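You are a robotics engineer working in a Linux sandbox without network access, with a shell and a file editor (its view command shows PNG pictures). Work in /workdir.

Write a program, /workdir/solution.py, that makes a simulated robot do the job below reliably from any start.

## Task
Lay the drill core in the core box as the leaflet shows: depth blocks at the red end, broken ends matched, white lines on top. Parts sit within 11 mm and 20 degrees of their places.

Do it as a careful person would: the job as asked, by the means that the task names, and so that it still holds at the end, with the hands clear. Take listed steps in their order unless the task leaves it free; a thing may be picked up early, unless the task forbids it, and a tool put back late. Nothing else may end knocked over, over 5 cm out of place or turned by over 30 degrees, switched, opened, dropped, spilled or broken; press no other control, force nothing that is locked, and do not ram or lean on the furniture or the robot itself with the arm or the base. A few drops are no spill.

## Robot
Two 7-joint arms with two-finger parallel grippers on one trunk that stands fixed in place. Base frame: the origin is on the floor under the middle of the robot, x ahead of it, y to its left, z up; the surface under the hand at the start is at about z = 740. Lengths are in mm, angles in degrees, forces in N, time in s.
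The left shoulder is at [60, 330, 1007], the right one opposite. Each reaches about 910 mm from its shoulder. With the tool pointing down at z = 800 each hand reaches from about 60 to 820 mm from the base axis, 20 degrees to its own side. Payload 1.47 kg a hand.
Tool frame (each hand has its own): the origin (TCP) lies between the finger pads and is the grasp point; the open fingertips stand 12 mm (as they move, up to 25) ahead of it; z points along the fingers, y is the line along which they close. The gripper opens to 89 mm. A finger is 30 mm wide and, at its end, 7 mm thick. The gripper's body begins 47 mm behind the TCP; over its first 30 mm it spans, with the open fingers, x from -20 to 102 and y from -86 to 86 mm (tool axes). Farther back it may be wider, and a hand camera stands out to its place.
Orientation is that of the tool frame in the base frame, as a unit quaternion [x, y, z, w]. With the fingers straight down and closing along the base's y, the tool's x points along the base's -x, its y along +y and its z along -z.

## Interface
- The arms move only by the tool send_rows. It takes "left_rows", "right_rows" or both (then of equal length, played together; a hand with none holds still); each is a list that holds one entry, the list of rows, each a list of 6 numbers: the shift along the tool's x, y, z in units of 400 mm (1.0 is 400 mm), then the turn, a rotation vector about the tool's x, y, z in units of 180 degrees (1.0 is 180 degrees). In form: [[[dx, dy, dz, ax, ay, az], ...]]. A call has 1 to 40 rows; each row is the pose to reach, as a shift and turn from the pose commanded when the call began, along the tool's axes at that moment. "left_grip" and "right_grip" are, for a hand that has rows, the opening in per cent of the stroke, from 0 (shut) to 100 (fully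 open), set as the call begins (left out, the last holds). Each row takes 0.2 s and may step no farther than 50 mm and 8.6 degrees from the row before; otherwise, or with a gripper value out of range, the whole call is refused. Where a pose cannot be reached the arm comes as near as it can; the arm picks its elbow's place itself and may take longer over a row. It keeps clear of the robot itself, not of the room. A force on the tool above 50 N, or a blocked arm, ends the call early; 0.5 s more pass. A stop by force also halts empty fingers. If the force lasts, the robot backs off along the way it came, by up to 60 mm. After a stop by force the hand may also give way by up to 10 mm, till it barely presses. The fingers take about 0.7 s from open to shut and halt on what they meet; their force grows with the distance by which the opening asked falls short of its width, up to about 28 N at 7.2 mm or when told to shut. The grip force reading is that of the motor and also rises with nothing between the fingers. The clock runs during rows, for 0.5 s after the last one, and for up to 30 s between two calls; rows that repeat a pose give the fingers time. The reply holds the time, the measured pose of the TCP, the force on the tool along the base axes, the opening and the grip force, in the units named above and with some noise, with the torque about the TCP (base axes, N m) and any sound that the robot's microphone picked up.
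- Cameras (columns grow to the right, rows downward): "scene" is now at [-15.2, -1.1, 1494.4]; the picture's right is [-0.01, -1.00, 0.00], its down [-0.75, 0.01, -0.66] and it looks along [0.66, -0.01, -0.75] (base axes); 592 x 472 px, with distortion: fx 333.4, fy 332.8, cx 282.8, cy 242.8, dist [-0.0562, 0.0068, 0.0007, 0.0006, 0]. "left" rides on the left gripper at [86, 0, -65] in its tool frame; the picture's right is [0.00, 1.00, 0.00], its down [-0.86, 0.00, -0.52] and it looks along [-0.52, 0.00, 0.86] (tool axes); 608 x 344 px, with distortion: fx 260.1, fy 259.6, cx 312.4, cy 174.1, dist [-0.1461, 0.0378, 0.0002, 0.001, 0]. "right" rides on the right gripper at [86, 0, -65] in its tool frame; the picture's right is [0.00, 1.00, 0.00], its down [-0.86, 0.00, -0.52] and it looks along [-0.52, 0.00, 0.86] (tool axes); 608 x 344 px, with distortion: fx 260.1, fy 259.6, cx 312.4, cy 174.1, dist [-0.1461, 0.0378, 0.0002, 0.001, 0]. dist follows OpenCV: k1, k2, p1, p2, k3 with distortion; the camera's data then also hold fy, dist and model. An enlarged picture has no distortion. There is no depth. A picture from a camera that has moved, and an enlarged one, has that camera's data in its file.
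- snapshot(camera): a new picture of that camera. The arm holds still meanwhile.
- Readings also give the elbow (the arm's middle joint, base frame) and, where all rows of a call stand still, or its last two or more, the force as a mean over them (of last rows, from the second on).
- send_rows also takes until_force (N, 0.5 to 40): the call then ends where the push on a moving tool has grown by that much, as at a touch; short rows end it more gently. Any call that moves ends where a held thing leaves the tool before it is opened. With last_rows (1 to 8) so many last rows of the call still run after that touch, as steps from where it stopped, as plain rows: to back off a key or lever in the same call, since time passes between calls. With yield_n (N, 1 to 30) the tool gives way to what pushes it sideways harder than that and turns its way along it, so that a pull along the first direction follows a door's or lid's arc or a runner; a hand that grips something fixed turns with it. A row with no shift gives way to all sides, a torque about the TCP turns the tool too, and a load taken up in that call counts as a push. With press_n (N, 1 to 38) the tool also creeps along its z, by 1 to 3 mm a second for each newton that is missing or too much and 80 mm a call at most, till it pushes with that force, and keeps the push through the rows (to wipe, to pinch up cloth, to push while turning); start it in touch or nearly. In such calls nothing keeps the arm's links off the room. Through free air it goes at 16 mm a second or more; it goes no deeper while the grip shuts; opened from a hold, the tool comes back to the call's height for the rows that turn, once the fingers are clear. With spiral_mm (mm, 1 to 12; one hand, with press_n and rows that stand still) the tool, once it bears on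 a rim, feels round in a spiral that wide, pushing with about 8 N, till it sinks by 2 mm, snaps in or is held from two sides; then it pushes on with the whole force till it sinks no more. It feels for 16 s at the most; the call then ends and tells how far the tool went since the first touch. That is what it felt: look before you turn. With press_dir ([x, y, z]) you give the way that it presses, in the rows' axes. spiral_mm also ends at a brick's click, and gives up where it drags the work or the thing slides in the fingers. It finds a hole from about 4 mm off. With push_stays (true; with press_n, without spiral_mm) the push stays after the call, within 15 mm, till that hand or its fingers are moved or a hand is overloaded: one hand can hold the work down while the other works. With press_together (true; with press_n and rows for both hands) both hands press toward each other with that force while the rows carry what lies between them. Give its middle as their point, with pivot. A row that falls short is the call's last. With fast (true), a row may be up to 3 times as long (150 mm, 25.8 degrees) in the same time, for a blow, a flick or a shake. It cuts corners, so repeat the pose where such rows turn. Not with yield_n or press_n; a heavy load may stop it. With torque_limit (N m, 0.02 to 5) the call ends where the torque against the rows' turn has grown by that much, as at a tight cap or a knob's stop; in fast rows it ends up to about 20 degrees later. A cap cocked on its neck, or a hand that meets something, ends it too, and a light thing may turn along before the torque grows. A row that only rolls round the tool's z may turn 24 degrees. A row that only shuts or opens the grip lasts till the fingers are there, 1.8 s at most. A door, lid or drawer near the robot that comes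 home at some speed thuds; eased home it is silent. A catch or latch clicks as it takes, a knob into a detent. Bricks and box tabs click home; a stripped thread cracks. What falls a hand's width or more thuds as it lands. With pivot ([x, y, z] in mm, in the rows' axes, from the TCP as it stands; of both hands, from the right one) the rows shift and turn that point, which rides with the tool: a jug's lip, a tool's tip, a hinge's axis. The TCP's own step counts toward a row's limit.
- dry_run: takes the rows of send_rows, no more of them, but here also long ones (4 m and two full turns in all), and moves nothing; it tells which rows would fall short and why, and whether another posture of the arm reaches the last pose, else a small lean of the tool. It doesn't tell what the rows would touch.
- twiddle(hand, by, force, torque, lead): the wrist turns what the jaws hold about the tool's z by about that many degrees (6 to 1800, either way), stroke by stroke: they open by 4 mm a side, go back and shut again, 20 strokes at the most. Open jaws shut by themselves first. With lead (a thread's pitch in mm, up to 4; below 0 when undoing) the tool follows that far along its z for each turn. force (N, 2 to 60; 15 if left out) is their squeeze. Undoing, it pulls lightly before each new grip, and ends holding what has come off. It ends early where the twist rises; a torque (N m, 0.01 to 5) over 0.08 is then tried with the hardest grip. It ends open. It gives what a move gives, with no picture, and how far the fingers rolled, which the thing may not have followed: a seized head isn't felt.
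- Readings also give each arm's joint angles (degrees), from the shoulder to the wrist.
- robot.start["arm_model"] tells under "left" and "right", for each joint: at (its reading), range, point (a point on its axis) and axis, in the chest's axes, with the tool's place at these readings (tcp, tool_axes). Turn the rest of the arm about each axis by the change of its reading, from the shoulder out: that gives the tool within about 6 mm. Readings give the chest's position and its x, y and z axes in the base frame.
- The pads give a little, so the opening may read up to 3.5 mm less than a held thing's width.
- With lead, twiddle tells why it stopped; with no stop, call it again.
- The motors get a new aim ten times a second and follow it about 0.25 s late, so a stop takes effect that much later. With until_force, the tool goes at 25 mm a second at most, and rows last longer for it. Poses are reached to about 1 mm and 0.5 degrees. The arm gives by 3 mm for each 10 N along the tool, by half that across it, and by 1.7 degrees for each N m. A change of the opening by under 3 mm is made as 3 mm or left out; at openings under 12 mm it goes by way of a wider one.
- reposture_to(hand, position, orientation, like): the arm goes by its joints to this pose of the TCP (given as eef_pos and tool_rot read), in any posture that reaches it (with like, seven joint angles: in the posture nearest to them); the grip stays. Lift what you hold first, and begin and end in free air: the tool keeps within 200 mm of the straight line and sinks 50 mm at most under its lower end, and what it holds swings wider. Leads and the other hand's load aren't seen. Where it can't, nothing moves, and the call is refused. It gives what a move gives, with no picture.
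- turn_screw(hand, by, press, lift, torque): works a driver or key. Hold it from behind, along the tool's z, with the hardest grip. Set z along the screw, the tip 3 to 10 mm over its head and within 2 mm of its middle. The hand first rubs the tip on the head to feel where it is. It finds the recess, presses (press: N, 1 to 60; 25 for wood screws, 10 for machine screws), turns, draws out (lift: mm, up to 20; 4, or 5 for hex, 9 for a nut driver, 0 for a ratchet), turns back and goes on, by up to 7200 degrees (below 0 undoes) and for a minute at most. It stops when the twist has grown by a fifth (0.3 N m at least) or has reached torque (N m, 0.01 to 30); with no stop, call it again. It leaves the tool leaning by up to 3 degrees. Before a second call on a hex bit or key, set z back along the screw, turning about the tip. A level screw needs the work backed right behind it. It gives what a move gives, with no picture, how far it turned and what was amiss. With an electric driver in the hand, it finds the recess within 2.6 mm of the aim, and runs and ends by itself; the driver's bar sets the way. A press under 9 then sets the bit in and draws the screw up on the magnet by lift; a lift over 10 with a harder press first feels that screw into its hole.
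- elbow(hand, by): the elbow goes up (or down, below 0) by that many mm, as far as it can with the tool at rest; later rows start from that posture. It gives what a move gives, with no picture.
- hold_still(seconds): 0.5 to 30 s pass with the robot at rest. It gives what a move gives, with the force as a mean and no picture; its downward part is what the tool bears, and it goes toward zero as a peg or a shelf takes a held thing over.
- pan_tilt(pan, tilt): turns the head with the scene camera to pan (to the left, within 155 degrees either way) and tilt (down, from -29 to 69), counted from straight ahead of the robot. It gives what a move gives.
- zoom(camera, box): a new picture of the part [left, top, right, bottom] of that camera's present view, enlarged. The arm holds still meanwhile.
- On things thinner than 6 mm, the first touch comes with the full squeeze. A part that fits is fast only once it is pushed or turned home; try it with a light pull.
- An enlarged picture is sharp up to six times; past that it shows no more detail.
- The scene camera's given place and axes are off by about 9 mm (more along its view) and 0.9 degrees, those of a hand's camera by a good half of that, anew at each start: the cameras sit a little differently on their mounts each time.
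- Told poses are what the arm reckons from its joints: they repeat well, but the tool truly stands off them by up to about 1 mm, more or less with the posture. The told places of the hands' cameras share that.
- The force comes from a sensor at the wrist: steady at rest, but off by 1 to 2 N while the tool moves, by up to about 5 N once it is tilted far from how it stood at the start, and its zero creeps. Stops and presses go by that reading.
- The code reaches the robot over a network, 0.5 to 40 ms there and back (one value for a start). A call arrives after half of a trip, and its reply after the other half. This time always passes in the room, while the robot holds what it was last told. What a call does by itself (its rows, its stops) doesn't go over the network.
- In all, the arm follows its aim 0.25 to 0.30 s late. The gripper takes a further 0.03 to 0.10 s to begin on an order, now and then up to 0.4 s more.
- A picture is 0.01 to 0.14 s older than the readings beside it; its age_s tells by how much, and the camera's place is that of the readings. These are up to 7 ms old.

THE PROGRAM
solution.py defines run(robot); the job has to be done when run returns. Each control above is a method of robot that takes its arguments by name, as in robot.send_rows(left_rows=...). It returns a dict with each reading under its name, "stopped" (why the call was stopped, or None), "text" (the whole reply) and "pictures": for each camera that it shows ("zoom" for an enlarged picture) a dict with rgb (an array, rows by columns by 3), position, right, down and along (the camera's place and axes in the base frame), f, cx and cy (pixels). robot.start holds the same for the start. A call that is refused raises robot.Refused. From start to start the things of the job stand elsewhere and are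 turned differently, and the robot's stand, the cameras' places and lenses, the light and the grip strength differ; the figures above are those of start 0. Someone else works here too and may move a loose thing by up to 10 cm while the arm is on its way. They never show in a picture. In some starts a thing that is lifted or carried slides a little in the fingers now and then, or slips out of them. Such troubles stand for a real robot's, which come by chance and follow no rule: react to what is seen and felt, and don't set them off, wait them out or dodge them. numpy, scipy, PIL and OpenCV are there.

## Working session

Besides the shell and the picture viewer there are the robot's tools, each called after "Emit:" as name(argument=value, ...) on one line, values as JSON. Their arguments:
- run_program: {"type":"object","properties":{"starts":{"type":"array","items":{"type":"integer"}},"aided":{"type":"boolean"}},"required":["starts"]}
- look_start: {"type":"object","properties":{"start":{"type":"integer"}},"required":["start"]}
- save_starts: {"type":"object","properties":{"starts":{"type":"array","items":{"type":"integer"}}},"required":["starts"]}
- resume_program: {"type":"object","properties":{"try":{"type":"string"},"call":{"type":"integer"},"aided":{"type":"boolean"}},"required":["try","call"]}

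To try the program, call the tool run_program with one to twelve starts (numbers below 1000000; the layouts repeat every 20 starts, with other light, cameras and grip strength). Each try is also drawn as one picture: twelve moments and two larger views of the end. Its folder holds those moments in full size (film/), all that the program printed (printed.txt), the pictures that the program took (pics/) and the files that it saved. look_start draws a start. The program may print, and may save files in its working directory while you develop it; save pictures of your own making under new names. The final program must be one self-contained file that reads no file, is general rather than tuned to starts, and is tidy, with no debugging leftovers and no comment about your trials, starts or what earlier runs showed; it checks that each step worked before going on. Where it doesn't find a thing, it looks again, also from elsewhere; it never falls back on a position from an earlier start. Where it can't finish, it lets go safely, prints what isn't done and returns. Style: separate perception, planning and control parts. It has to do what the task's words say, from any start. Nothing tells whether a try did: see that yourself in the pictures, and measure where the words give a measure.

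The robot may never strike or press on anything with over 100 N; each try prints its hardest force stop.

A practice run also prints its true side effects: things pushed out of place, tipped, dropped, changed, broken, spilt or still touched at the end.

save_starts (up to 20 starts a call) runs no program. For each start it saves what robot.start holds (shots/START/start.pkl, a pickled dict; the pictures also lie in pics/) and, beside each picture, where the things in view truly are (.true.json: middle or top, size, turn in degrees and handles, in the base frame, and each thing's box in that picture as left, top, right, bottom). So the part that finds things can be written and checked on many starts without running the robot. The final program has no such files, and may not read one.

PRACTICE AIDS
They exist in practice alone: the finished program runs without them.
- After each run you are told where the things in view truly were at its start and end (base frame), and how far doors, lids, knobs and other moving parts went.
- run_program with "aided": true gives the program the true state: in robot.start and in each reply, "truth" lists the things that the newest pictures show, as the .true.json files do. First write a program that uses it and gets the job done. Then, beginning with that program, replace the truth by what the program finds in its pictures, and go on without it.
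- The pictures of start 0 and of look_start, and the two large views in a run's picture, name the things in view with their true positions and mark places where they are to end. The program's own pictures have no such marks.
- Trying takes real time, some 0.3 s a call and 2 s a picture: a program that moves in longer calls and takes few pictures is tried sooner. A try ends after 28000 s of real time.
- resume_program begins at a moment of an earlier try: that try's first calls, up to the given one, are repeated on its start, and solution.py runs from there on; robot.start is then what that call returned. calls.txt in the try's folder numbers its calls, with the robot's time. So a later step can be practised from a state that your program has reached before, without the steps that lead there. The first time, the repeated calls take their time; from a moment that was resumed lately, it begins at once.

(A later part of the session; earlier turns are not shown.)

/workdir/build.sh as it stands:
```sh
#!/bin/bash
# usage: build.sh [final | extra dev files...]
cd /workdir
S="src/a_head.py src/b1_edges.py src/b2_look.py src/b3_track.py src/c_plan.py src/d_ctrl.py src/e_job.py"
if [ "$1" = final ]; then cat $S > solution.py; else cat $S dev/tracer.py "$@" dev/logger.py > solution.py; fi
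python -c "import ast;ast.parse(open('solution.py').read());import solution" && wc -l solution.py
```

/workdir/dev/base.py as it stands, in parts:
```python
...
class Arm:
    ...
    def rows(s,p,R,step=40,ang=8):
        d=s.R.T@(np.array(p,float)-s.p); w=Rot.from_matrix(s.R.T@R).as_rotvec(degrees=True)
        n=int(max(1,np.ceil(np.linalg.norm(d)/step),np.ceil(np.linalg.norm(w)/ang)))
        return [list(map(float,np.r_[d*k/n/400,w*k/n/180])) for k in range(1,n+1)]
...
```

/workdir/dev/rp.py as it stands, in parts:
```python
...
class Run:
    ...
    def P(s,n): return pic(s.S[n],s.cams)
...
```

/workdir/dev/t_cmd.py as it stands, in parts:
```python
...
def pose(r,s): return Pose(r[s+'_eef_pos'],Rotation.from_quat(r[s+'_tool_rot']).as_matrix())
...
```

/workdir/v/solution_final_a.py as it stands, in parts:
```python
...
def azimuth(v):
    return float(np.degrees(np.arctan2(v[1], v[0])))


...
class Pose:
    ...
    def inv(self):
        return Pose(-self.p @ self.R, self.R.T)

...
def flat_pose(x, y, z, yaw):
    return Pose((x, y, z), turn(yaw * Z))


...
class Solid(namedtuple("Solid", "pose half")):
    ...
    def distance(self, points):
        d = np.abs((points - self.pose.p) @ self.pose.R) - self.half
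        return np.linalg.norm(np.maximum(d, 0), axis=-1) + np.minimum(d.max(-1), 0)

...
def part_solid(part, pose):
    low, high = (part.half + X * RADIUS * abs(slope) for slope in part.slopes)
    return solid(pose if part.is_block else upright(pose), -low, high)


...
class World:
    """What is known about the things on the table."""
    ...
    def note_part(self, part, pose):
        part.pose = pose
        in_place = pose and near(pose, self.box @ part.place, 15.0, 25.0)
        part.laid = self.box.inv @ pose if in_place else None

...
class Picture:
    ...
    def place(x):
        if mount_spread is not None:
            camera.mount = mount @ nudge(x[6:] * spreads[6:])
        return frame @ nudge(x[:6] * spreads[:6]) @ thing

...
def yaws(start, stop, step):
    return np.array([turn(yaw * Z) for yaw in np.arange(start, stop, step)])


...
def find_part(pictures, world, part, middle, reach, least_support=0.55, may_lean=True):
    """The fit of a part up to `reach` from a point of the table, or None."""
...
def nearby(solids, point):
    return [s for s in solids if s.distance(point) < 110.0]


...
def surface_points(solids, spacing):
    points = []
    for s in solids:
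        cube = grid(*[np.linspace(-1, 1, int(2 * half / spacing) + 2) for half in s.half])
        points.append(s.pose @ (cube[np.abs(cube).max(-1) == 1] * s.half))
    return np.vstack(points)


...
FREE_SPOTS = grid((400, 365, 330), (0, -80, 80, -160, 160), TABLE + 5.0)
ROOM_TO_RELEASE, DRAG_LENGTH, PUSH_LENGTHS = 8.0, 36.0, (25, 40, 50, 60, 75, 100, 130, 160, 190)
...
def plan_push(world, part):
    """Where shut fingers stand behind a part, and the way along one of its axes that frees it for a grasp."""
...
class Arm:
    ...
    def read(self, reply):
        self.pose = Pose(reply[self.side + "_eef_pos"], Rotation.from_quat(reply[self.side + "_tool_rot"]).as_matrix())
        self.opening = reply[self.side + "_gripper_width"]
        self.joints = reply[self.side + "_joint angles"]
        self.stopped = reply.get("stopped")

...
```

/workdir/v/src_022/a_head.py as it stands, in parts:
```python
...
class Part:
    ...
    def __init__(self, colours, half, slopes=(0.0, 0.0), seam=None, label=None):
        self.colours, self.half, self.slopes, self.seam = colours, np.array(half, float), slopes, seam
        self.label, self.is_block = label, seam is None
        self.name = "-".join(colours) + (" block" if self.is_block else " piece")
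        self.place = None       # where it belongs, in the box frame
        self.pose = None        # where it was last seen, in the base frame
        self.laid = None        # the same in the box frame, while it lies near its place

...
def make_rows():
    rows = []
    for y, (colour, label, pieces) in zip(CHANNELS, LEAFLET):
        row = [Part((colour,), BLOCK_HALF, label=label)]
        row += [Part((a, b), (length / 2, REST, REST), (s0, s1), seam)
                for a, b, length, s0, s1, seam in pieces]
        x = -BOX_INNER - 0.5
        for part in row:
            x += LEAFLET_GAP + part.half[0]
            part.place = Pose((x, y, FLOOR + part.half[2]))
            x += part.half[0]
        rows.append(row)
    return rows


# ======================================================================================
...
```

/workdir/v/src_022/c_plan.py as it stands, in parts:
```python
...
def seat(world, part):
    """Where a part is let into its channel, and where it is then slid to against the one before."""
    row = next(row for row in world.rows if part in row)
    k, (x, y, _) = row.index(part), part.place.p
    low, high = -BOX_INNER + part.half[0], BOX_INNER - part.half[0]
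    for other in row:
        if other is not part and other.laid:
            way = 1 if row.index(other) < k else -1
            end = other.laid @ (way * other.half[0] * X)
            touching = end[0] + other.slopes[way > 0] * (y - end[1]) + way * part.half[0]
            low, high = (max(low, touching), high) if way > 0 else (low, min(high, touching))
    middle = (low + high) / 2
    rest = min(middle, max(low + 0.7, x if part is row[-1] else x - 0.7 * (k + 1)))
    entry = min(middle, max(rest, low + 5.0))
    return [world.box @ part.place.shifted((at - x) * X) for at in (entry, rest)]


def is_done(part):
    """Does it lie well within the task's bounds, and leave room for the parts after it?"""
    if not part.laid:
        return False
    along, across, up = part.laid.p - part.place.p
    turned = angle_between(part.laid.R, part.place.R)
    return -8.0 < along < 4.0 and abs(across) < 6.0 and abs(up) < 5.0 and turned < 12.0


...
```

View /workdir/v/a.png

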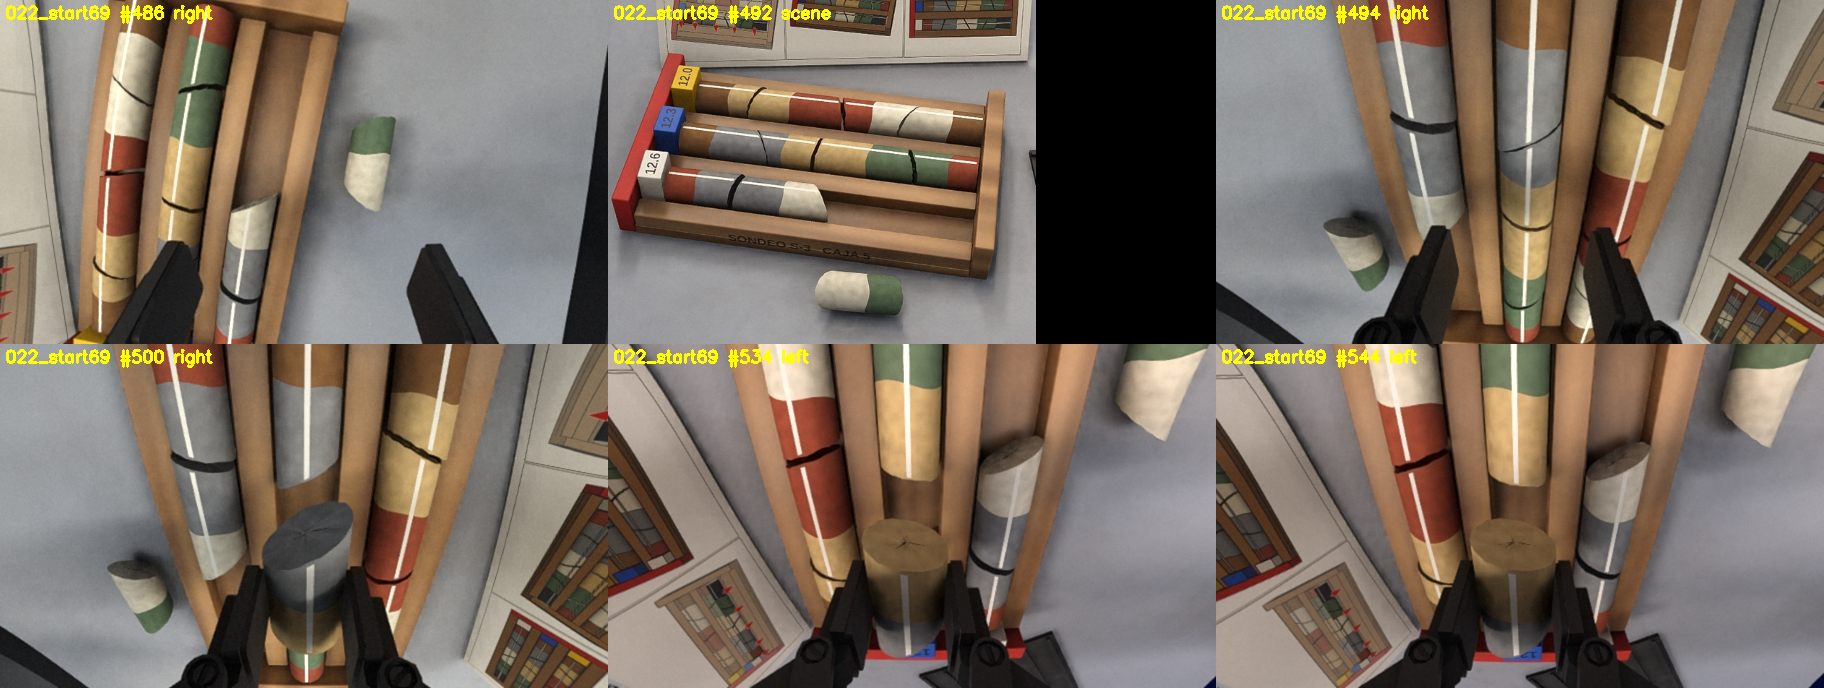

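```bash
cd /workdir && grep -n "grey-tan" runs/022_start69/out.txt | cut -c1-150 | head -14; python - <<'E'
import sys; sys.path.insert(0,'.')
import numpy as np, solution as S
w=S.World(); p=[q for q in w.parts if q.name=='grey-tan piece'][0]
for yaw in (-99.7,-100.3):
  for box in ((629.5,-4.2),(629.4,-8.1)):
    b=S.flat_pose(*box,740,yaw); print(box,yaw,(b.inv@np.array([633.9,25.1,768.9])-p.place.p).round(1))
for row in w.rows:
    x=-S.BOX_INNER; lo=[]
    for q in row: x+=q.half[0]; lo.append(round(x-q.place.p[0],1)); x+=q.half[0]
    print('packed to red end',lo,'packed to far end',[round(l+S.BOX_INNER-x,1) for l in lo])
E
cat dev/short.py; sed -n 1,40p dev/t_push.py; grep -n "is_done" src/*.py dev/*.py
```

```text
23:[35] find_part grey-tan piece -> F(<[509.1 292.  765.8] y-69 t1> 0.79 224) (4.5s)
249:[328] plan_pick grey-tan piece -> T(2 left [-100.1    0.    -0. ] w35/57 a0 final) (0.0s)
250:[331] track_lying grey-tan piece -> <[508.6 293.  763.6] y-69 t0> (0.0s)
251:[331 t751] pick left grey-tan piece
261:  [345] track_lying grey-tan piece -> <[633.9  21.4 769.4] y-100 t0> (0.0s)
269:  [354] track_lying grey-tan piece -> <[635.4  25.3 769.6] y-100 t0> (0.0s)
348:    [444] track_lying grey-tan piece -> <[634.4  20.5 769.9] y-100 t0> (0.0s)
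356:  [444] track_lying grey-tan piece -> <[634.9  24.8 769.4] y-101 t0> (0.0s)
392:    [488] track_lying grey-tan piece -> <[633.9  25.1 768.9] y-99 t0> (0.2s)
406:  [492] track_lying grey-tan piece -> <[634.8  24.9 769.4] y-100 t0> (0.0s)
412:[492] plan_pick grey-tan piece -> T(3 right [79.9  0.   0. ] w35/57 a0 final) (0.0s)
413:[494] track_lying grey-tan piece -> <[635.6  24.2 769.5] y-100 t0> (0.0s)
414:[494 t1079] pick right grey-tan piece
442:    [518 t1112] locate grey-tan piece [365.8   0.7 758.6] right
(629.5, -4.2) -99.7 [-4.6 -0.6 -0.5]
(629.4, -8.1) -99.7 [-8.5 -1.2 -0.5]
(629.5, -4.2) -100.3 [-4.6 -0.9 -0.5]
(629.4, -8.1) -100.3 [-8.5 -1.5 -0.5]
packed to red end [np.float64(-1.3), np.float64(-3.1), np.float64(-4.9), np.float64(-6.7), np.float64(-8.5)] packed to far end [np.float64(10.0), np.float64(8.2), np.float64(6.4), np.float64(4.6), np.float64(2.8)]
packed to red end [np.float64(-1.3), np.float64(-3.1), np.float64(-4.9), np.float64(-6.7), np.float64(-8.5)] packed to far end [np.float64(10.0), np.float64(8.2), np.float64(6.4), np.float64(4.6), np.float64(2.8)]
packed to red end [np.float64(-1.3), np.float64(-3.1), np.float64(-4.9), np.float64(-6.7), np.float64(-8.5)] packed to far end [np.float64(9.9), np.float64(8.1), np.float64(6.3), np.float64(4.5), np.float64(2.7)]


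def _short():
    """for resumed runs: lift the hands first; stop once the first part that is handled has been laid"""
    adv, sur = Job.advance, Job.survey
    state = {}
    def advance(self, part, moves):
        state.setdefault(part, 0)
        if sum(map(is_done, state)) >= 2 or len(moves) > 14: raise Stuck("short test over")
        return adv(self, part, moves)
    def survey(self):
        for arm in self.arms.values():
            arm.move(arm.pose.at_height(max(arm.pose.p[2], 930)))
            self.go(arm, ready_pose(arm.side))
        sur(self)
    Job.advance, Job.survey = advance, survey
_short()
"""drop each piece into a groove beside its own; can it be grasped, or pushed free?"""
from t_plan import *
rng=np.random.default_rng(1); tot={}
for d in (RUNS+sorted(glob.glob('runs/011_*')))[::2]:
    w=make_world(d); out=[]
    for p in w.parts:
        if not p.is_block:
            home=p.pose; rack=min(w.racks,key=lambda r:np.linalg.norm(r.p-home.p)); loc=rack.inv@home.p
            s=rng.choice([-1,1]) if abs(loc[1])<20 else -np.sign(loc[1])
            p.pose=home.shifted(rack.R@np.array([rng.uniform(-25,25),s*38,0]))@Pose(R=turn(rng.choice([0,30,-30,60,-60,90])*X))
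            t0=time.time(); t=plan_pick(w,p,[])
            if t: r='g'
            else:
                t0=time.time(); q=plan_push(w,p); r='p%.0f'%np.linalg.norm(q.way) if q else 'NONE'
            tot[r[0]]=tot.get(r[0],0)+1; out.append(r+('(%.0fs)'%(time.time()-t0) if time.time()-t0>3 else ''))
        w.note_part(p,w.box@p.place)
    print(d[9:],*out,flush=True)
print(tot)
src/c_plan.py:387:def is_done(part):
src/c_plan.py:398:    undone = [part for part in world.parts if not is_done(part)]
src/e_job.py:345:            if all(is_done(part) for part in self.world.parts):
src/e_job.py:361:    left_over = [part.name for part in job.world.parts if not is_done(part)]
dev/short.py:9:        if sum(map(is_done, state)) >= 2 or len(moves) > 14: raise Stuck("short test over")
```

```bash
cd /workdir && python - <<'E'
import re
def sub(f,a,b):
    s=open(f).read(); assert s.count(a)==1,(f,a); open(f,'w').write(s.replace(a,b))
sub('src/a_head.py','''        self.place = None       # where it belongs, in the box frame
''','''        self.place = None       # where it belongs, in the box frame
        self.follower = None    # the next part of its row
''')
sub('src/a_head.py','''            x += part.half[0]
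        rows.append(row)
''','''            x += part.half[0]
        for part, follower in zip(row, row[1:]):
            part.follower = follower
        rows.append(row)
''')
sub('src/c_plan.py','''    middle = (low + high) / 2
    rest = min(middle, max(low + 0.7, x if part is row[-1] else x - 0.7 * (k + 1)))
    entry = min(middle, max(rest, low + 5.0))
''','''    farthest = max((low + high) / 2, high - 5.0)
    rest = min(farthest, max(low + 0.7, x - 0.7 * (k + 1) if part.follower else x))
    entry = min(farthest, max(rest, low + 5.0))
''')
sub('src/c_plan.py','''    """Does it lie well within the task's bounds, and leave room for the parts after it?"""''','''    """Does it lie within the task's bounds, and leave room for the next part if that is still to come?"""''')
sub('src/c_plan.py','''    return -8.0 < along < 4.0 and abs(across) < 6.0 and abs(up) < 5.0 and turned < 12.0
''','''    farthest = 4.0 if part.follower and not part.follower.laid else 10.0
    return -10.0 < along < farthest and abs(across) < 6.0 and abs(up) < 5.0 and turned < 12.0
''')
E
./build.sh dev/short.py; cat dev/rp.py | head -40; sed -n 1,30p dev/t_plan.py; grep -n "def nearby" -A4 src/*.py
```

```text
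1913 solution.py
"""cameras of a full run, and pictures by call number"""
from truth import *
class Run:
    def __init__(s,d):
        s.d=d=glob.glob('runs/*'+d)[-1]; s.S={x['n']:x for x in shots(d)}; s.L=log(d); s.cams={k:Camera() for k in('left','right','scene')}
        first=s.P(min(s.S)); balance([first]); box=find_box([first]); s.w=World()
        for side in SIDES:
            box=calibrate_hand([s.P(n) for n,x in s.S.items() if x['cam']==side][:4] if 0 else [s.P(n) for n in [n for n,x in s.S.items() if x['cam']==side][:4]],box) or box
        s.w.note_box(box); sc=[n for n,x in s.S.items() if x['cam']=='scene']
        k=next(i for i,n in enumerate(sc) if s.S[n]['key']=='zoom')
        calibrate_scene(s.P(sc[k]),find_box([s.P(sc[k-1])]),s.w.box); v=s.P(sc[k-1])
        s.w.leaflet=find_leaflet([v]); s.w.racks=[r for r in(find_rack([v],k) for k in(1,-1)) if r]
    def P(s,n): return pic(s.S[n],s.cams)
    def part(s,name): return next(p for p in s.w.parts if p.name.startswith(name))
    def truth(s,n,name=''): return [(t['name'],t['centre'],t['yaw'],t['tilt']) for t in s.S[n]['truth'] if t['name'].startswith(name)]
from truth import *
def make_world(d):
    S=list(replay(d)); cams={k:Camera() for k in('left','right','scene')}
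    wide=pic(S[0],cams); balance([wide]); w=World(); w.box=S[0]['box']; app=find_box([wide])
    a, b = (unit(wide.told.inv @ pose.p) for pose in (app, w.box)); wide.camera.mount = Pose(R=turn(np.degrees(np.cross(a, b))))
    w.leaflet=find_leaflet([wide]); w.racks=[r for r in(find_rack([wide],k) for k in(1,-1)) if r]
    if '011' in d:
        cams=cameras(d); cams['scene'].mount=Pose(*CAL[d,'scene'][:2]); P=[pic(S[k],cams) for k in(0,10,11,16,17)]; l=w.leaflet; w.leaflet=refine_leaflet(P,w); print(l.p,w.leaflet.p,round(w.leaflet.yaw,1),round(fit(P,leaflet_outline,w.leaflet,np.full(6,.01),(2,),box_solids(w.box)).support,2))
    for p,q in zip(w.parts,PARTS): p.pose=S[10]['poses'][q]
    return w
def steps(w,p,n=6):
    out=[]
    for k in range(n):
        t0=time.time(); t=plan_pick(w,p,[])
        if t is None: return out+['NONE']
        a=hand_angles((p.pose@t.grasp.pose).R).round().astype(int); b=hand_angles((t.target@t.grasp.pose).R).round().astype(int)
        out.append('%s%s%s>%s c%d %.0fs'%(t.side[0],'F' if t.final else 'R',a.tolist(),b.tolist(),t.cost,time.time()-t0))
        w.note_part(p,t.target)
        if t.final: break
    return out
if __name__=='__main__':
    for d in RUNS+sorted(glob.glob('runs/011_*')):
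        w=make_world(d); t0=time.time(); odd=[]
        for p in w.parts:
            o=steps(w,p)
            if o[0]=='NONE' or int(o[0].split(' c')[1].split()[0])>45: odd.append((p.name.split()[0],*o))
        print(d[9:],len(w.racks),'%.0fs'%(time.time()-t0),*odd)
src/b2_look.py:254:def nearby(solids, point):
src/b2_look.py-255-    return [s for s in solids if s.distance(point) < 110.0]
src/b2_look.py-256-
src/b2_look.py-257-
src/b2_look.py-258-LABEL_FACE = grid(np.arange(-10, 10.1, 0.5), np.arange(-17, 17.1, 0.5), BLOCK_HALF[2]).reshape(69, 41, 3).swapaxes(0, 1)
```

```bash
cd /workdir && cat > dev/t_gap.py <<'E'
from rp import *
r=Run('022_start57'); w=r.w
for name in ('red-cream','grey-cream','brown-grey','tan-green','green-black','brown-tan'):
    p=r.part(name); f=find_part([r.P(125),r.P(127)],w,p,(600,-300) if name!='brown-tan' else (600,-217),200); w.note_part(p,f and f.pose); print(name,f and f.pose.p.round())
print('box',w.box.p,w.box.yaw,'racks',[(k.p.round(),round(k.yaw)) for k in w.racks])
obstacles,body=w.obstacles(but=p),surface_points([part_solid(p,p.pose)],6.0)
for way in yaws(0,360,15)@(DRAG_LENGTH*X):
    points=np.vstack([body+s*way for s in (.25,.5,1)])
    print(round(azimuth(way)),round(sum(np.maximum(14-s.distance(points),0).mean() for s in nearby(obstacles,p.pose.p))+0.003*np.linalg.norm(p.pose.p+way-FREE_SPOTS[0]),2),end=' | ')
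q=plan_push(w,p); print(q and (q.cost,q.way))
E
python dev/t_gap.py
```

```text
red-cream [ 612. -295.  764.]
grey-cream [ 542. -293.  764.]
brown-grey [ 471. -292.  764.]
tan-green [ 610. -418.  765.]
green-black [ 469. -418.  764.]
brown-tan [ 596. -218.  758.]
box [604.74  -8.87 740.  ] -89.04611803446812 racks [(array([529., 339., 740.]), 88), (array([ 533., -355.,  740.]), 90)]
0 4.47 | 15 6.73 | 30 9.44 | 45 11.58 | 60 13.25 | 75 14.42 | 90 14.75 | 105 14.24 | 120 13.11 | 135 11.7 | 150 9.87 | 165 7.47 | 180 5.56 | -165 5.3 | -150 6.59 | -135 8.09 | -120 9.21 | -105 9.66 | -90 9.03 | -75 7.74 | -60 6.75 | -45 5.62 | -30 4.35 | -15 3.56 | None
```

```bash
cd /workdir && ./build.sh final && awk 'length>120' solution.py | wc -l && diff v/solution_final_a.py solution.py; cp solution.py v/solution_final_b.py
```

```text
1792 solution.py
0
79a80
>         self.follower = None    # the next part of its row
101a103,104
>         for part, follower in zip(row, row[1:]):
>             part.follower = follower
1294,1296c1297,1299
<     middle = (low + high) / 2
<     rest = min(middle, max(low + 0.7, x if part is row[-1] else x - 0.7 * (k + 1)))
<     entry = min(middle, max(rest, low + 5.0))
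---
>     farthest = max((low + high) / 2, high - 5.0)
>     rest = min(farthest, max(low + 0.7, x - 0.7 * (k + 1) if part.follower else x))
>     entry = min(farthest, max(rest, low + 5.0))
1301c1304
<     """Does it lie well within the task's bounds, and leave room for the parts after it?"""
---
>     """Does it lie within the task's bounds, and leave room for the next part if that is still to come?"""
1306c1309,1310
<     return -8.0 < along < 4.0 and abs(across) < 6.0 and abs(up) < 5.0 and turned < 12.0
---
>     farthest = 4.0 if part.follower and not part.follower.laid else 10.0
>     return -10.0 < along < farthest and abs(across) < 6.0 and abs(up) < 5.0 and turned < 12.0
```

Emit:
run_program(starts=[110,111,112,113,114,115,116,117,118,119,120,121])

```text
start 110: the program ran to its end; ended at 552 s after 282 calls; force stops 0; side effects: none; picture: runs/024_start110/film.png
truly, at the start (base frame, mm): core box middle [584.0, -14.0, 765.0], turned -86.0 degrees; yellow depth block middle [808.0, 291.0, 763.0], turned -86.0 degrees; core piece middle [494.0, -423.0, 764.0], turned -79.0 degrees; core piece middle [479.0, 378.0, 764.0], turned 114.0 degrees; core piece middle [538.0, -287.0, 764.0], turned -79.0 degrees; core piece middle [590.0, 301.0, 764.0], turned -66.0 degrees; blue depth block middle [665.0, -341.0, 763.0], turned -52.0 degrees; core piece middle [399.0, -306.0, 764.0], turned 101.0 degrees; core piece middle [527.0, 269.0, 764.0], turned -66.0 degrees; core piece middle [562.0, -407.0, 764.0], turned -79.0 degrees; core piece middle [658.0, 321.0, 764.0], turned 114.0 degrees; white depth block middle [742.0, 297.0, 763.0], turned -96.0 degrees; core piece middle [607.0, 435.0, 764.0], turned -66.0 degrees;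 core piece middle [470.0, -300.0, 764.0], turned -79.0 degrees; core piece middle [542.0, 407.0, 764.0], turned 114.0 degrees; core piece middle [424.0, -428.0, 764.0], turned -79.0 degrees
truly, at the end (base frame, mm): core box middle [584.0, -14.0, 765.0], turned -86.0 degrees; yellow depth block middle [634.0, 143.0, 775.0], turned -85.0 degrees; core piece middle [638.0, 95.0, 770.0], turned -85.0 degrees; core piece middle [643.0, 25.0, 770.0], turned -85.0 degrees; core piece middle [649.0, -61.0, 770.0], turned -85.0 degrees; core piece middle [655.0, -128.0, 770.0], turned -86.0 degrees; blue depth block middle [572.0, 138.0, 775.0], turned -85.0 degrees; core piece middle [577.0, 80.0, 770.0], turned -85.0 degrees; core piece middle [581.0, 16.0, 770.0], turned -86.0 degrees; core piece middle [588.0, -63.0, 770.0], turned -86.0 degrees; core piece middle [594.0, -140.0, 770.0], turned -86.0 degrees; white depth block middle [512.0, 134.0, 775.0], turned -86.0 degrees; core piece middle [515.0, 84.0, 770.0], turned -86.0 degrees; core piece middle [519.0, 7.0, 770.0], turned -86.0 degrees; core piece middle [525.0, -58.0, 770.0], turned -86.0 degrees; core piece middle [531.0, -132.0, 770.0], turned -85.0 degrees
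The core is laid.

start 111: the program ran to its end; ended at 591 s after 298 calls; force stops 0; side effects: none; picture: runs/024_start111/film.png
truly, at the start (base frame, mm): core box middle [620.0, 0.0, 765.0], turned -90.0 degrees; yellow depth block middle [813.0, 278.0, 763.0], turned -75.0 degrees; core piece middle [562.0, -404.0, 764.0], turned -79.0 degrees; core piece middle [423.0, 378.0, 764.0], turned 113.0 degrees; core piece middle [607.0, -269.0, 764.0], turned -79.0 degrees; core piece middle [534.0, 298.0, 764.0], turned -67.0 degrees; blue depth block middle [873.0, -249.0, 763.0], turned -90.0 degrees; core piece middle [468.0, -287.0, 764.0], turned 101.0 degrees; core piece middle [470.0, 268.0, 764.0], turned -67.0 degrees; core piece middle [630.0, -389.0, 764.0], turned -79.0 degrees; core piece middle [601.0, 318.0, 764.0], turned 113.0 degrees; white depth block middle [685.0, 270.0, 763.0], turned -105.0 degrees; core piece middle [553.0, 432.0, 764.0], turned -67.0 degrees; core piece middle [538.0, -282.0, 764.0], turned -79.0 degrees; core piece middle [488.0, 406.0, 764.0], turned 113.0 degrees; core piece middle [492.0, -410.0, 764.0], turned -79.0 degrees
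truly, at the end (base frame, mm): core box middle [620.0, 0.0, 765.0], turned -90.0 degrees; yellow depth block middle [682.0, 152.0, 775.0], turned -90.0 degrees; core piece middle [683.0, 104.0, 770.0], turned -90.0 degrees; core piece middle [683.0, 33.0, 770.0], turned -90.0 degrees; core piece middle [682.0, -53.0, 770.0], turned -90.0 degrees; core piece middle [682.0, -119.0, 770.0], turned -90.0 degrees; blue depth block middle [621.0, 151.0, 775.0], turned -90.0 degrees; core piece middle [621.0, 93.0, 770.0], turned -90.0 degrees; core piece middle [621.0, 30.0, 770.0], turned -90.0 degrees; core piece middle [621.0, -49.0, 770.0], turned -90.0 degrees; core piece middle [620.0, -126.0, 770.0], turned -90.0 degrees; white depth block middle [558.0, 152.0, 775.0], turned -90.0 degrees; core piece middle [558.0, 102.0, 770.0], turned -90.0 degrees; core piece middle [558.0, 28.0, 770.0], turned -90.0 degrees; core piece middle [559.0, -39.0, 770.0], turned -89.0 degrees; core piece middle [559.0, -113.0, 770.0], turned -91.0 degrees
The core is laid.

start 112: the program ran to its end; ended at 588 s after 302 calls; force stops 0; side effects: none; picture: runs/024_start112/film.png
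truly, at the start (base frame, mm): core box middle [614.0, 11.0, 765.0], turned -85.0 degrees; yellow depth block middle [821.0, 244.0, 763.0], turned -67.0 degrees; core piece middle [588.0, -415.0, 764.0], turned -90.0 degrees; core piece middle [472.0, 403.0, 764.0], turned 102.0 degrees; core piece middle [660.0, -291.0, 764.0], turned -90.0 degrees; core piece middle [565.0, 305.0, 764.0], turned -78.0 degrees; blue depth block middle [750.0, -296.0, 763.0], turned -72.0 degrees; core piece middle [520.0, -282.0, 764.0], turned 90.0 degrees; core piece middle [498.0, 287.0, 764.0], turned -78.0 degrees; core piece middle [658.0, -413.0, 764.0], turned -90.0 degrees; core piece middle [636.0, 311.0, 764.0], turned 102.0 degrees; white depth block middle [718.0, 281.0, 763.0], turned -107.0 degrees; core piece middle [609.0, 432.0, 764.0], turned -78.0 degrees; core piece middle [590.0, -290.0, 764.0], turned -90.0 degrees; core piece middle [540.0, 419.0, 764.0], turned 102.0 degrees; core piece middle [519.0, -406.0, 764.0], turned -90.0 degrees
truly, at the end (base frame, mm): core box middle [614.0, 11.0, 765.0], turned -85.0 degrees; yellow depth block middle [662.0, 168.0, 775.0], turned -85.0 degrees; core piece middle [667.0, 120.0, 770.0], turned -84.0 degrees; core piece middle [673.0, 48.0, 770.0], turned -85.0 degrees; core piece middle [681.0, -36.0, 770.0], turned -85.0 degrees; core piece middle [687.0, -103.0, 770.0], turned -85.0 degrees; blue depth block middle [600.0, 163.0, 775.0], turned -85.0 degrees; core piece middle [606.0, 104.0, 770.0], turned -85.0 degrees; core piece middle [610.0, 40.0, 770.0], turned -85.0 degrees; core piece middle [619.0, -38.0, 770.0], turned -84.0 degrees; core piece middle [626.0, -115.0, 770.0], turned -85.0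 degrees; white depth block middle [539.0, 156.0, 775.0], turned -85.0 degrees; core piece middle [544.0, 107.0, 770.0], turned -85.0 degrees; core piece middle [550.0, 33.0, 770.0], turned -84.0 degrees; core piece middle [555.0, -34.0, 770.0], turned -85.0 degrees; core piece middle [563.0, -108.0, 770.0], turned -84.0 degrees
The core is laid.

start 113: the program ran to its end; ended at 578 s after 297 calls; force stops 0; side effects: none; picture: runs/024_start113/film.png
truly, at the start (base frame, mm): core box middle [634.0, -10.0, 765.0], turned -93.0 degrees; yellow depth block middle [794.0, 282.0, 763.0], turned -56.0 degrees; core piece middle [483.0, -426.0, 764.0], turned -115.0 degrees; core piece middle [453.0, 399.0, 764.0], turned 102.0 degrees; core piece middle [599.0, -342.0, 764.0], turned -115.0 degrees; core piece middle [545.0, 300.0, 764.0], turned -78.0 degrees; blue depth block middle [698.0, -341.0, 763.0], turned -72.0 degrees; core piece middle [475.0, -277.0, 764.0], turned 65.0 degrees; core piece middle [477.0, 282.0, 764.0], turned -78.0 degrees; core piece middle [548.0, -453.0, 764.0], turned -115.0 degrees; core piece middle [616.0, 305.0, 764.0], turned 102.0 degrees; white depth block middle [758.0, 358.0, 763.0], turned -109.0 degrees; core piece middle [590.0, 427.0, 764.0], turned -78.0 degrees; core piece middle [536.0, -313.0, 764.0], turned -115.0 degrees; core piece middle [521.0, 414.0, 764.0], turned 102.0 degrees; core piece middle [423.0, -390.0, 764.0], turned -115.0 degrees
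truly, at the end (base frame, mm): core box middle [634.0, -10.0, 765.0], turned -93.0 degrees; yellow depth block middle [705.0, 138.0, 775.0], turned -93.0 degrees; core piece middle [702.0, 90.0, 770.0], turned -92.0 degrees; core piece middle [698.0, 20.0, 770.0], turned -93.0 degrees; core piece middle [693.0, -65.0, 770.0], turned -93.0 degrees; core piece middle [690.0, -132.0, 770.0], turned -93.0 degrees; blue depth block middle [642.0, 142.0, 775.0], turned -94.0 degrees; core piece middle [639.0, 84.0, 770.0], turned -94.0 degrees; core piece middle [636.0, 21.0, 770.0], turned -93.0 degrees; core piece middle [631.0, -59.0, 770.0], turned -94.0 degrees; core piece middle [628.0, -136.0, 770.0], turned -93.0 degrees; white depth block middle [582.0, 145.0, 775.0], turned -93.0 degrees; core piece middle [578.0, 95.0, 770.0], turned -93.0 degrees; core piece middle [574.0, 21.0, 770.0], turned -93.0 degrees; core piece middle [571.0, -46.0, 770.0], turned -93.0 degrees; core piece middle [566.0, -119.0, 770.0], turned -93.0 degrees
The core is laid.

start 114: the program ran to its end; ended at 912 s after 447 calls; force stops 0; side effects: none; picture: runs/024_start114/film.png
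truly, at the start (base frame, mm): core box middle [635.0, 2.0, 765.0], turned -88.0 degrees; yellow depth block middle [831.0, 268.0, 763.0], turned -76.0 degrees; core piece middle [507.0, -418.0, 764.0], turned -102.0 degrees; core piece middle [544.0, 423.0, 764.0], turned 85.0 degrees; core piece middle [602.0, -311.0, 764.0], turned -102.0 degrees; core piece middle [605.0, 302.0, 764.0], turned -95.0 degrees; blue depth block middle [843.0, -230.0, 763.0], turned -108.0 degrees; core piece middle [467.0, -273.0, 764.0], turned 78.0 degrees; core piece middle [535.0, 304.0, 764.0], turned -95.0 degrees; core piece middle [576.0, -430.0, 764.0], turned -102.0 degrees; core piece middle [674.0, 287.0, 764.0], turned 85.0 degrees; white depth block middle [852.0, 332.0, 763.0], turned -71.0 degrees; core piece middle [684.0, 411.0, 764.0], turned -95.0 degrees; core piece middle [534.0, -295.0, 764.0], turned -102.0 degrees; core piece middle [614.0, 418.0, 764.0], turned 85.0 degrees; core piece middle [440.0, -394.0, 764.0], turned -102.0 degrees
truly, at the end (base frame, mm): core box middle [635.0, 2.0, 765.0], turned -88.0 degrees; yellow depth block middle [692.0, 156.0, 775.0], turned -87.0 degrees; core piece middle [693.0, 108.0, 770.0], turned -87.0 degrees; core piece middle [696.0, 38.0, 770.0], turned -88.0 degrees; core piece middle [698.0, -50.0, 770.0], turned -88.0 degrees; core piece middle [701.0, -116.0, 770.0], turned -88.0 degrees; blue depth block middle [629.0, 154.0, 775.0], turned -88.0 degrees; core piece middle [631.0, 94.0, 770.0], turned -89.0 degrees; core piece middle [633.0, 31.0, 770.0], turned -88.0 degrees; core piece middle [636.0, -48.0, 770.0], turned -87.0 degrees; core piece middle [639.0, -125.0, 770.0], turned -88.0 degrees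; white depth block middle [568.0, 152.0, 775.0], turned -88.0 degrees; core piece middle [570.0, 102.0, 770.0], turned -88.0 degrees; core piece middle [571.0, 28.0, 770.0], turned -88.0 degrees; core piece middle [574.0, -38.0, 770.0], turned -88.0 degrees; core piece middle [577.0, -112.0, 770.0], turned -88.0 degrees
The core is laid.

start 115: the program ran to its end; ended at 557 s after 284 calls; force stops 0; side effects: none; picture: runs/024_start115/film.png
truly, at the start (base frame, mm): core box middle [612.0, -1.0, 765.0], turned -88.0 degrees; yellow depth block middle [742.0, 236.0, 763.0], turned -91.0 degrees; core piece middle [496.0, -415.0, 764.0], turned -119.0 degrees; core piece middle [479.0, 382.0, 764.0], turned 113.0 degrees; core piece middle [617.0, -341.0, 764.0], turned -119.0 degrees; core piece middle [588.0, 301.0, 764.0], turned -67.0 degrees; blue depth block middle [762.0, -269.0, 763.0], turned -122.0 degrees; core piece middle [499.0, -266.0, 764.0], turned 61.0 degrees; core piece middle [524.0, 271.0, 764.0], turned -67.0 degrees; core piece middle [558.0, -447.0, 764.0], turned -119.0 degrees; core piece middle [656.0, 319.0, 764.0], turned 113.0 degrees; white depth block middle [793.0, 352.0, 763.0], turned -90.0 degrees; core piece middle [608.0, 434.0, 764.0], turned -67.0 degrees; core piece middle [557.0, -306.0, 764.0], turned -119.0 degrees; core piece middle [543.0, 409.0, 764.0], turned 113.0 degrees; core piece middle [439.0, -374.0, 764.0], turned -119.0 degrees
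truly, at the end (base frame, mm): core box middle [612.0, -1.0, 765.0], turned -88.0 degrees; yellow depth block middle [669.0, 152.0, 775.0], turned -88.0 degrees; core piece middle [671.0, 105.0, 770.0], turned -88.0 degrees; core piece middle [673.0, 35.0, 770.0], turned -88.0 degrees; core piece middle [677.0, -50.0, 770.0], turned -88.0 degrees; core piece middle [679.0, -117.0, 770.0], turned -88.0 degrees; blue depth block middle [606.0, 151.0, 775.0], turned -89.0 degrees; core piece middle [609.0, 93.0, 770.0], turned -89.0 degrees; core piece middle [611.0, 30.0, 770.0], turned -88.0 degrees; core piece middle [615.0, -49.0, 770.0], turned -88.0 degrees; core piece middle [617.0, -126.0, 770.0], turned -88.0 degrees; white depth block middle [545.0, 149.0, 775.0], turned -88.0 degrees; core piece middle [547.0, 100.0, 770.0], turned -88.0 degrees; core piece middle [550.0, 26.0, 770.0], turned -89.0 degrees; core piece middle [551.0, -41.0, 770.0], turned -88.0 degrees; core piece middle [555.0, -116.0, 770.0], turned -88.0 degrees
The core is laid.

start 116: the program ran to its end; ended at 539 s after 278 calls; force stops 0; side effects: none; picture: runs/024_start116/film.png
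truly, at the start (base frame, mm): core box middle [620.0, 0.0, 765.0], turned -90.0 degrees; yellow depth block middle [701.0, 222.0, 763.0], turned -79.0 degrees; core piece middle [522.0, -386.0, 764.0], turned -91.0 degrees; core piece middle [479.0, 389.0, 764.0], turned 94.0 degrees; core piece middle [593.0, -262.0, 764.0], turned -91.0 degrees; core piece middle [557.0, 278.0, 764.0], turned -86.0 degrees; blue depth block middle [659.0, -354.0, 763.0], turned -88.0 degrees; core piece middle [453.0, -252.0, 764.0], turned 89.0 degrees; core piece middle [487.0, 270.0, 764.0], turned -86.0 degrees; core piece middle [592.0, -384.0, 764.0], turned -91.0 degrees; core piece middle [627.0, 274.0, 764.0], turned 94.0 degrees; white depth block middle [814.0, 279.0, 763.0], turned -51.0 degrees; core piece middle [618.0, 398.0, 764.0], turned -86.0 degrees; core piece middle [523.0, -261.0, 764.0], turned -91.0 degrees; core piece middle [548.0, 395.0, 764.0], turned 94.0 degrees; core piece middle [452.0, -377.0, 764.0], turned -91.0 degrees
truly, at the end (base frame, mm): core box middle [620.0, 0.0, 765.0], turned -90.0 degrees; yellow depth block middle [682.0, 151.0, 775.0], turned -90.0 degrees; core piece middle [683.0, 103.0, 770.0], turned -89.0 degrees; core piece middle [683.0, 32.0, 770.0], turned -90.0 degrees; core piece middle [683.0, -53.0, 770.0], turned -90.0 degrees; core piece middle [682.0, -119.0, 770.0], turned -90.0 degrees; blue depth block middle [620.0, 152.0, 775.0], turned -90.0 degrees; core piece middle [620.0, 94.0, 770.0], turned -90.0 degrees; core piece middle [620.0, 30.0, 770.0], turned -90.0 degrees; core piece middle [620.0, -49.0, 770.0], turned -90.0 degrees; core piece middle [620.0, -126.0, 770.0], turned -90.0 degrees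; white depth block middle [559.0, 152.0, 775.0], turned -90.0 degrees; core piece middle [559.0, 102.0, 770.0], turned -90.0 degrees; core piece middle [558.0, 28.0, 770.0], turned -90.0 degrees; core piece middle [558.0, -39.0, 770.0], turned -90.0 degrees; core piece middle [559.0, -113.0, 770.0], turned -89.0 degrees
The core is laid.

start 117: the program ran to its end; ended at 578 s after 298 calls; force stops 0; side effects: none; picture: runs/024_start117/film.png
truly, at the start (base frame, mm): core box middle [605.0, -8.0, 765.0], turned -89.0 degrees; yellow depth block middle [836.0, 269.0, 763.0], turned -88.0 degrees; core piece middle [538.0, -419.0, 764.0], turned -90.0 degrees; core piece middle [468.0, 403.0, 764.0], turned 88.0 degrees; core piece middle [607.0, -294.0, 764.0], turned -90.0 degrees; core piece middle [534.0, 284.0, 764.0], turned -92.0 degrees; blue depth block middle [791.0, -296.0, 763.0], turned -102.0 degrees; core piece middle [467.0, -287.0, 764.0], turned 90.0 degrees; core piece middle [464.0, 284.0, 764.0], turned -92.0 degrees; core piece middle [608.0, -416.0, 764.0], turned -90.0 degrees; core piece middle [604.0, 273.0, 764.0], turned 88.0 degrees; white depth block middle [781.0, 330.0, 763.0], turned -73.0 degrees; core piece middle [608.0, 397.0, 764.0], turned -92.0 degrees; core piece middle [537.0, -294.0, 764.0], turned -90.0 degrees; core piece middle [538.0, 401.0, 764.0], turned 88.0 degrees; core piece middle [468.0, -411.0, 764.0], turned -90.0 degrees
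truly, at the end (base frame, mm): core box middle [605.0, -8.0, 765.0], turned -89.0 degrees; yellow depth block middle [665.0, 144.0, 775.0], turned -89.0 degrees; core piece middle [666.0, 96.0, 770.0], turned -88.0 degrees; core piece middle [666.0, 25.0, 770.0], turned -89.0 degrees; core piece middle [667.0, -60.0, 770.0], turned -89.0 degrees; core piece middle [668.0, -126.0, 770.0], turned -89.0 degrees; blue depth block middle [604.0, 143.0, 775.0], turned -89.0 degrees; core piece middle [605.0, 85.0, 770.0], turned -89.0 degrees; core piece middle [605.0, 21.0, 770.0], turned -89.0 degrees; core piece middle [605.0, -57.0, 770.0], turned -89.0 degrees; core piece middle [606.0, -134.0, 770.0], turned -89.0 degrees; white depth block middle [542.0, 144.0, 775.0], turned -89.0 degrees; core piece middle [542.0, 94.0, 770.0], turned -89.0 degrees; core piece middle [543.0, 20.0, 770.0], turned -89.0 degrees; core piece middle [543.0, -47.0, 770.0], turned -89.0 degrees; core piece middle [545.0, -122.0, 770.0], turned -89.0 degrees
The core is laid.

start 118: the program ran to its end; ended at 646 s after 332 calls; force stops 0; side effects: none; picture: runs/024_start118/film.png
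truly, at the start (base frame, mm): core box middle [665.0, 16.0, 765.0], turned -92.0 degrees; yellow depth block middle [750.0, 241.0, 763.0], turned -85.0 degrees; core piece middle [578.0, -399.0, 764.0], turned -82.0 degrees; core piece middle [538.0, 427.0, 764.0], turned 83.0 degrees; core piece middle [630.0, -267.0, 764.0], turned -82.0 degrees; core piece middle [594.0, 303.0, 764.0], turned -97.0 degrees; blue depth block middle [721.0, -269.0, 763.0], turned -65.0 degrees; core piece middle [490.0, -278.0, 764.0], turned 98.0 degrees; core piece middle [524.0, 308.0, 764.0], turned -97.0 degrees; core piece middle [647.0, -387.0, 764.0], turned -82.0 degrees; core piece middle [662.0, 286.0, 764.0], turned 83.0 degrees; white depth block middle [768.0, 315.0, 763.0], turned -114.0 degrees; core piece middle [677.0, 410.0, 764.0], turned -97.0 degrees; core piece middle [561.0, -275.0, 764.0], turned -82.0 degrees; core piece middle [607.0, 419.0, 764.0], turned 83.0 degrees; core piece middle [507.0, -401.0, 764.0], turned -82.0 degrees
truly, at the end (base frame, mm): core box middle [665.0, 16.0, 765.0], turned -92.0 degrees; yellow depth block middle [734.0, 165.0, 775.0], turned -92.0 degrees; core piece middle [731.0, 116.0, 770.0], turned -92.0 degrees; core piece middle [728.0, 45.0, 770.0], turned -93.0 degrees; core piece middle [725.0, -41.0, 770.0], turned -93.0 degrees; core piece middle [722.0, -108.0, 770.0], turned -93.0 degrees; blue depth block middle [671.0, 168.0, 775.0], turned -92.0 degrees; core piece middle [669.0, 109.0, 770.0], turned -92.0 degrees; core piece middle [666.0, 46.0, 770.0], turned -92.0 degrees; core piece middle [664.0, -36.0, 770.0], turned -93.0 degrees; core piece middle [660.0, -110.0, 770.0], turned -93.0 degrees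; white depth block middle [610.0, 171.0, 775.0], turned -92.0 degrees; core piece middle [607.0, 121.0, 770.0], turned -92.0 degrees; core piece middle [603.0, 46.0, 770.0], turned -92.0 degrees; core piece middle [602.0, -20.0, 770.0], turned -92.0 degrees; core piece middle [599.0, -94.0, 770.0], turned -92.0 degrees
The core is laid.

start 119: the program ran to its end; ended at 577 s after 300 calls; force stops 0; side effects: none; picture: runs/024_start119/film.png
truly, at the start (base frame, mm): core box middle [620.0, 0.0, 765.0], turned -90.0 degrees; yellow depth block middle [691.0, 226.0, 763.0], turned -69.0 degrees; core piece middle [519.0, -413.0, 764.0], turned -103.0 degrees; core piece middle [451.0, 413.0, 764.0], turned 78.0 degrees; core piece middle [616.0, -308.0, 764.0], turned -103.0 degrees; core piece middle [496.0, 285.0, 764.0], turned -102.0 degrees; blue depth block middle [801.0, -282.0, 763.0], turned -64.0 degrees; core piece middle [482.0, -268.0, 764.0], turned 77.0 degrees; core piece middle [426.0, 296.0, 764.0], turned -102.0 degrees; core piece middle [588.0, -427.0, 764.0], turned -103.0 degrees; core piece middle [562.0, 262.0, 764.0], turned 78.0 degrees; white depth block middle [765.0, 390.0, 763.0], turned -83.0 degrees; core piece middle [588.0, 384.0, 764.0], turned -102.0 degrees; core piece middle [548.0, -292.0, 764.0], turned -103.0 degrees; core piece middle [520.0, 399.0, 764.0], turned 78.0 degrees; core piece middle [453.0, -389.0, 764.0], turned -103.0 degrees
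truly, at the end (base frame, mm): core box middle [620.0, 0.0, 765.0], turned -90.0 degrees; yellow depth block middle [683.0, 150.0, 775.0], turned -90.0 degrees; core piece middle [682.0, 102.0, 770.0], turned -90.0 degrees; core piece middle [683.0, 32.0, 770.0], turned -90.0 degrees; core piece middle [682.0, -53.0, 770.0], turned -91.0 degrees; core piece middle [682.0, -119.0, 770.0], turned -90.0 degrees; blue depth block middle [621.0, 153.0, 775.0], turned -90.0 degrees; core piece middle [620.0, 94.0, 770.0], turned -89.0 degrees; core piece middle [620.0, 31.0, 770.0], turned -89.0 degrees; core piece middle [620.0, -48.0, 770.0], turned -90.0 degrees; core piece middle [620.0, -127.0, 770.0], turned -90.0 degrees; white depth block middle [558.0, 153.0, 775.0], turned -90.0 degrees; core piece middle [559.0, 104.0, 770.0], turned -90.0 degrees; core piece middle [559.0, 30.0, 770.0], turned -90.0 degrees; core piece middle [559.0, -38.0, 770.0], turned -90.0 degrees; core piece middle [559.0, -113.0, 770.0], turned -91.0 degrees
The core is laid.

start 120: the program ran to its end; ended at 581 s after 295 calls; force stops 0; side effects: none; picture: runs/024_start120/film.png
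truly, at the start (base frame, mm): core box middle [618.0, -37.0, 765.0], turned -103.0 degrees; yellow depth block middle [767.0, 300.0, 763.0], turned -76.0 degrees; core piece middle [569.0, -442.0, 764.0], turned -89.0 degrees; core piece middle [539.0, 428.0, 764.0], turned 86.0 degrees; core piece middle [636.0, -317.0, 764.0], turned -89.0 degrees; core piece middle [600.0, 306.0, 764.0], turned -94.0 degrees; blue depth block middle [758.0, -298.0, 763.0], turned -75.0 degrees; core piece middle [496.0, -311.0, 764.0], turned 91.0 degrees; core piece middle [530.0, 308.0, 764.0], turned -94.0 degrees; core piece middle [639.0, -438.0, 764.0], turned -89.0 degrees; core piece middle [669.0, 292.0, 764.0], turned 86.0 degrees; white depth block middle [777.0, 376.0, 763.0], turned -122.0 degrees; core piece middle [679.0, 416.0, 764.0], turned -94.0 degrees; core piece middle [566.0, -317.0, 764.0], turned -89.0 degrees; core piece middle [609.0, 423.0, 764.0], turned 86.0 degrees; core piece middle [499.0, -436.0, 764.0], turned -89.0 degrees
truly, at the end (base frame, mm): core box middle [618.0, -37.0, 765.0], turned -103.0 degrees; yellow depth block middle [713.0, 98.0, 775.0], turned -103.0 degrees; core piece middle [701.0, 51.0, 770.0], turned -103.0 degrees; core piece middle [686.0, -18.0, 770.0], turned -102.0 degrees; core piece middle [667.0, -101.0, 770.0], turned -103.0 degrees; core piece middle [652.0, -165.0, 770.0], turned -103.0 degrees; blue depth block middle [652.0, 112.0, 775.0], turned -103.0 degrees; core piece middle [639.0, 55.0, 770.0], turned -103.0 degrees; core piece middle [625.0, -6.0, 770.0], turned -103.0 degrees; core piece middle [607.0, -85.0, 770.0], turned -103.0 degrees; core piece middle [590.0, -159.0, 770.0], turned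 -103.0 degrees; white depth block middle [592.0, 126.0, 775.0], turned -103.0 degrees; core piece middle [581.0, 77.0, 770.0], turned -103.0 degrees; core piece middle [563.0, 4.0, 770.0], turned -104.0 degrees; core piece middle [550.0, -60.0, 770.0], turned -103.0 degrees; core piece middle [533.0, -132.0, 770.0], turned -103.0 degrees
The core is laid.

start 121: the program ran to its end; ended at 714 s after 356 calls; force stops 0; side effects: none; picture: runs/024_start121/film.png
truly, at the start (base frame, mm): core box middle [665.0, 2.0, 765.0], turned -89.0 degrees; yellow depth block middle [720.0, 279.0, 763.0], turned -84.0 degrees; core piece middle [522.0, -415.0, 764.0], turned -102.0 degrees; core piece middle [474.0, 440.0, 764.0], turned 82.0 degrees; core piece middle [616.0, -307.0, 764.0], turned -102.0 degrees; core piece middle [526.0, 314.0, 764.0], turned -98.0 degrees; blue depth block middle [795.0, -312.0, 763.0], turned -87.0 degrees; core piece middle [480.0, -271.0, 764.0], turned 78.0 degrees; core piece middle [456.0, 321.0, 764.0], turned -98.0 degrees; core piece middle [591.0, -427.0, 764.0], turned -102.0 degrees; core piece middle [594.0, 295.0, 764.0], turned 82.0 degrees; white depth block middle [787.0, 331.0, 763.0], turned -63.0 degrees; core piece middle [612.0, 418.0, 764.0], turned -98.0 degrees; core piece middle [547.0, -292.0, 764.0], turned -102.0 degrees; core piece middle [543.0, 430.0, 764.0], turned 82.0 degrees; core piece middle [455.0, -392.0, 764.0], turned -102.0 degrees
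truly, at the end (base frame, mm): core box middle [665.0, 2.0, 765.0], turned -89.0 degrees; yellow depth block middle [726.0, 156.0, 775.0], turned -89.0 degrees; core piece middle [726.0, 107.0, 770.0], turned -89.0 degrees; core piece middle [727.0, 36.0, 770.0], turned -89.0 degrees; core piece middle [728.0, -50.0, 770.0], turned -89.0 degrees; core piece middle [729.0, -115.0, 770.0], turned -89.0 degrees; blue depth block middle [664.0, 154.0, 775.0], turned -89.0 degrees; core piece middle [664.0, 95.0, 770.0], turned -89.0 degrees; core piece middle [665.0, 32.0, 770.0], turned -89.0 degrees; core piece middle [667.0, -46.0, 770.0], turned -89.0 degrees; core piece middle [668.0, -124.0, 770.0], turned -89.0 degrees; white depth block middle [600.0, 153.0, 775.0], turned -89.0 degrees; core piece middle [602.0, 103.0, 770.0], turned -89.0 degrees; core piece middle [603.0, 28.0, 770.0], turned -89.0 degrees; core piece middle [604.0, -39.0, 770.0], turned -89.0 degrees; core piece middle [606.0, -113.0, 770.0], turned -89.0 degrees
The core is laid.
```

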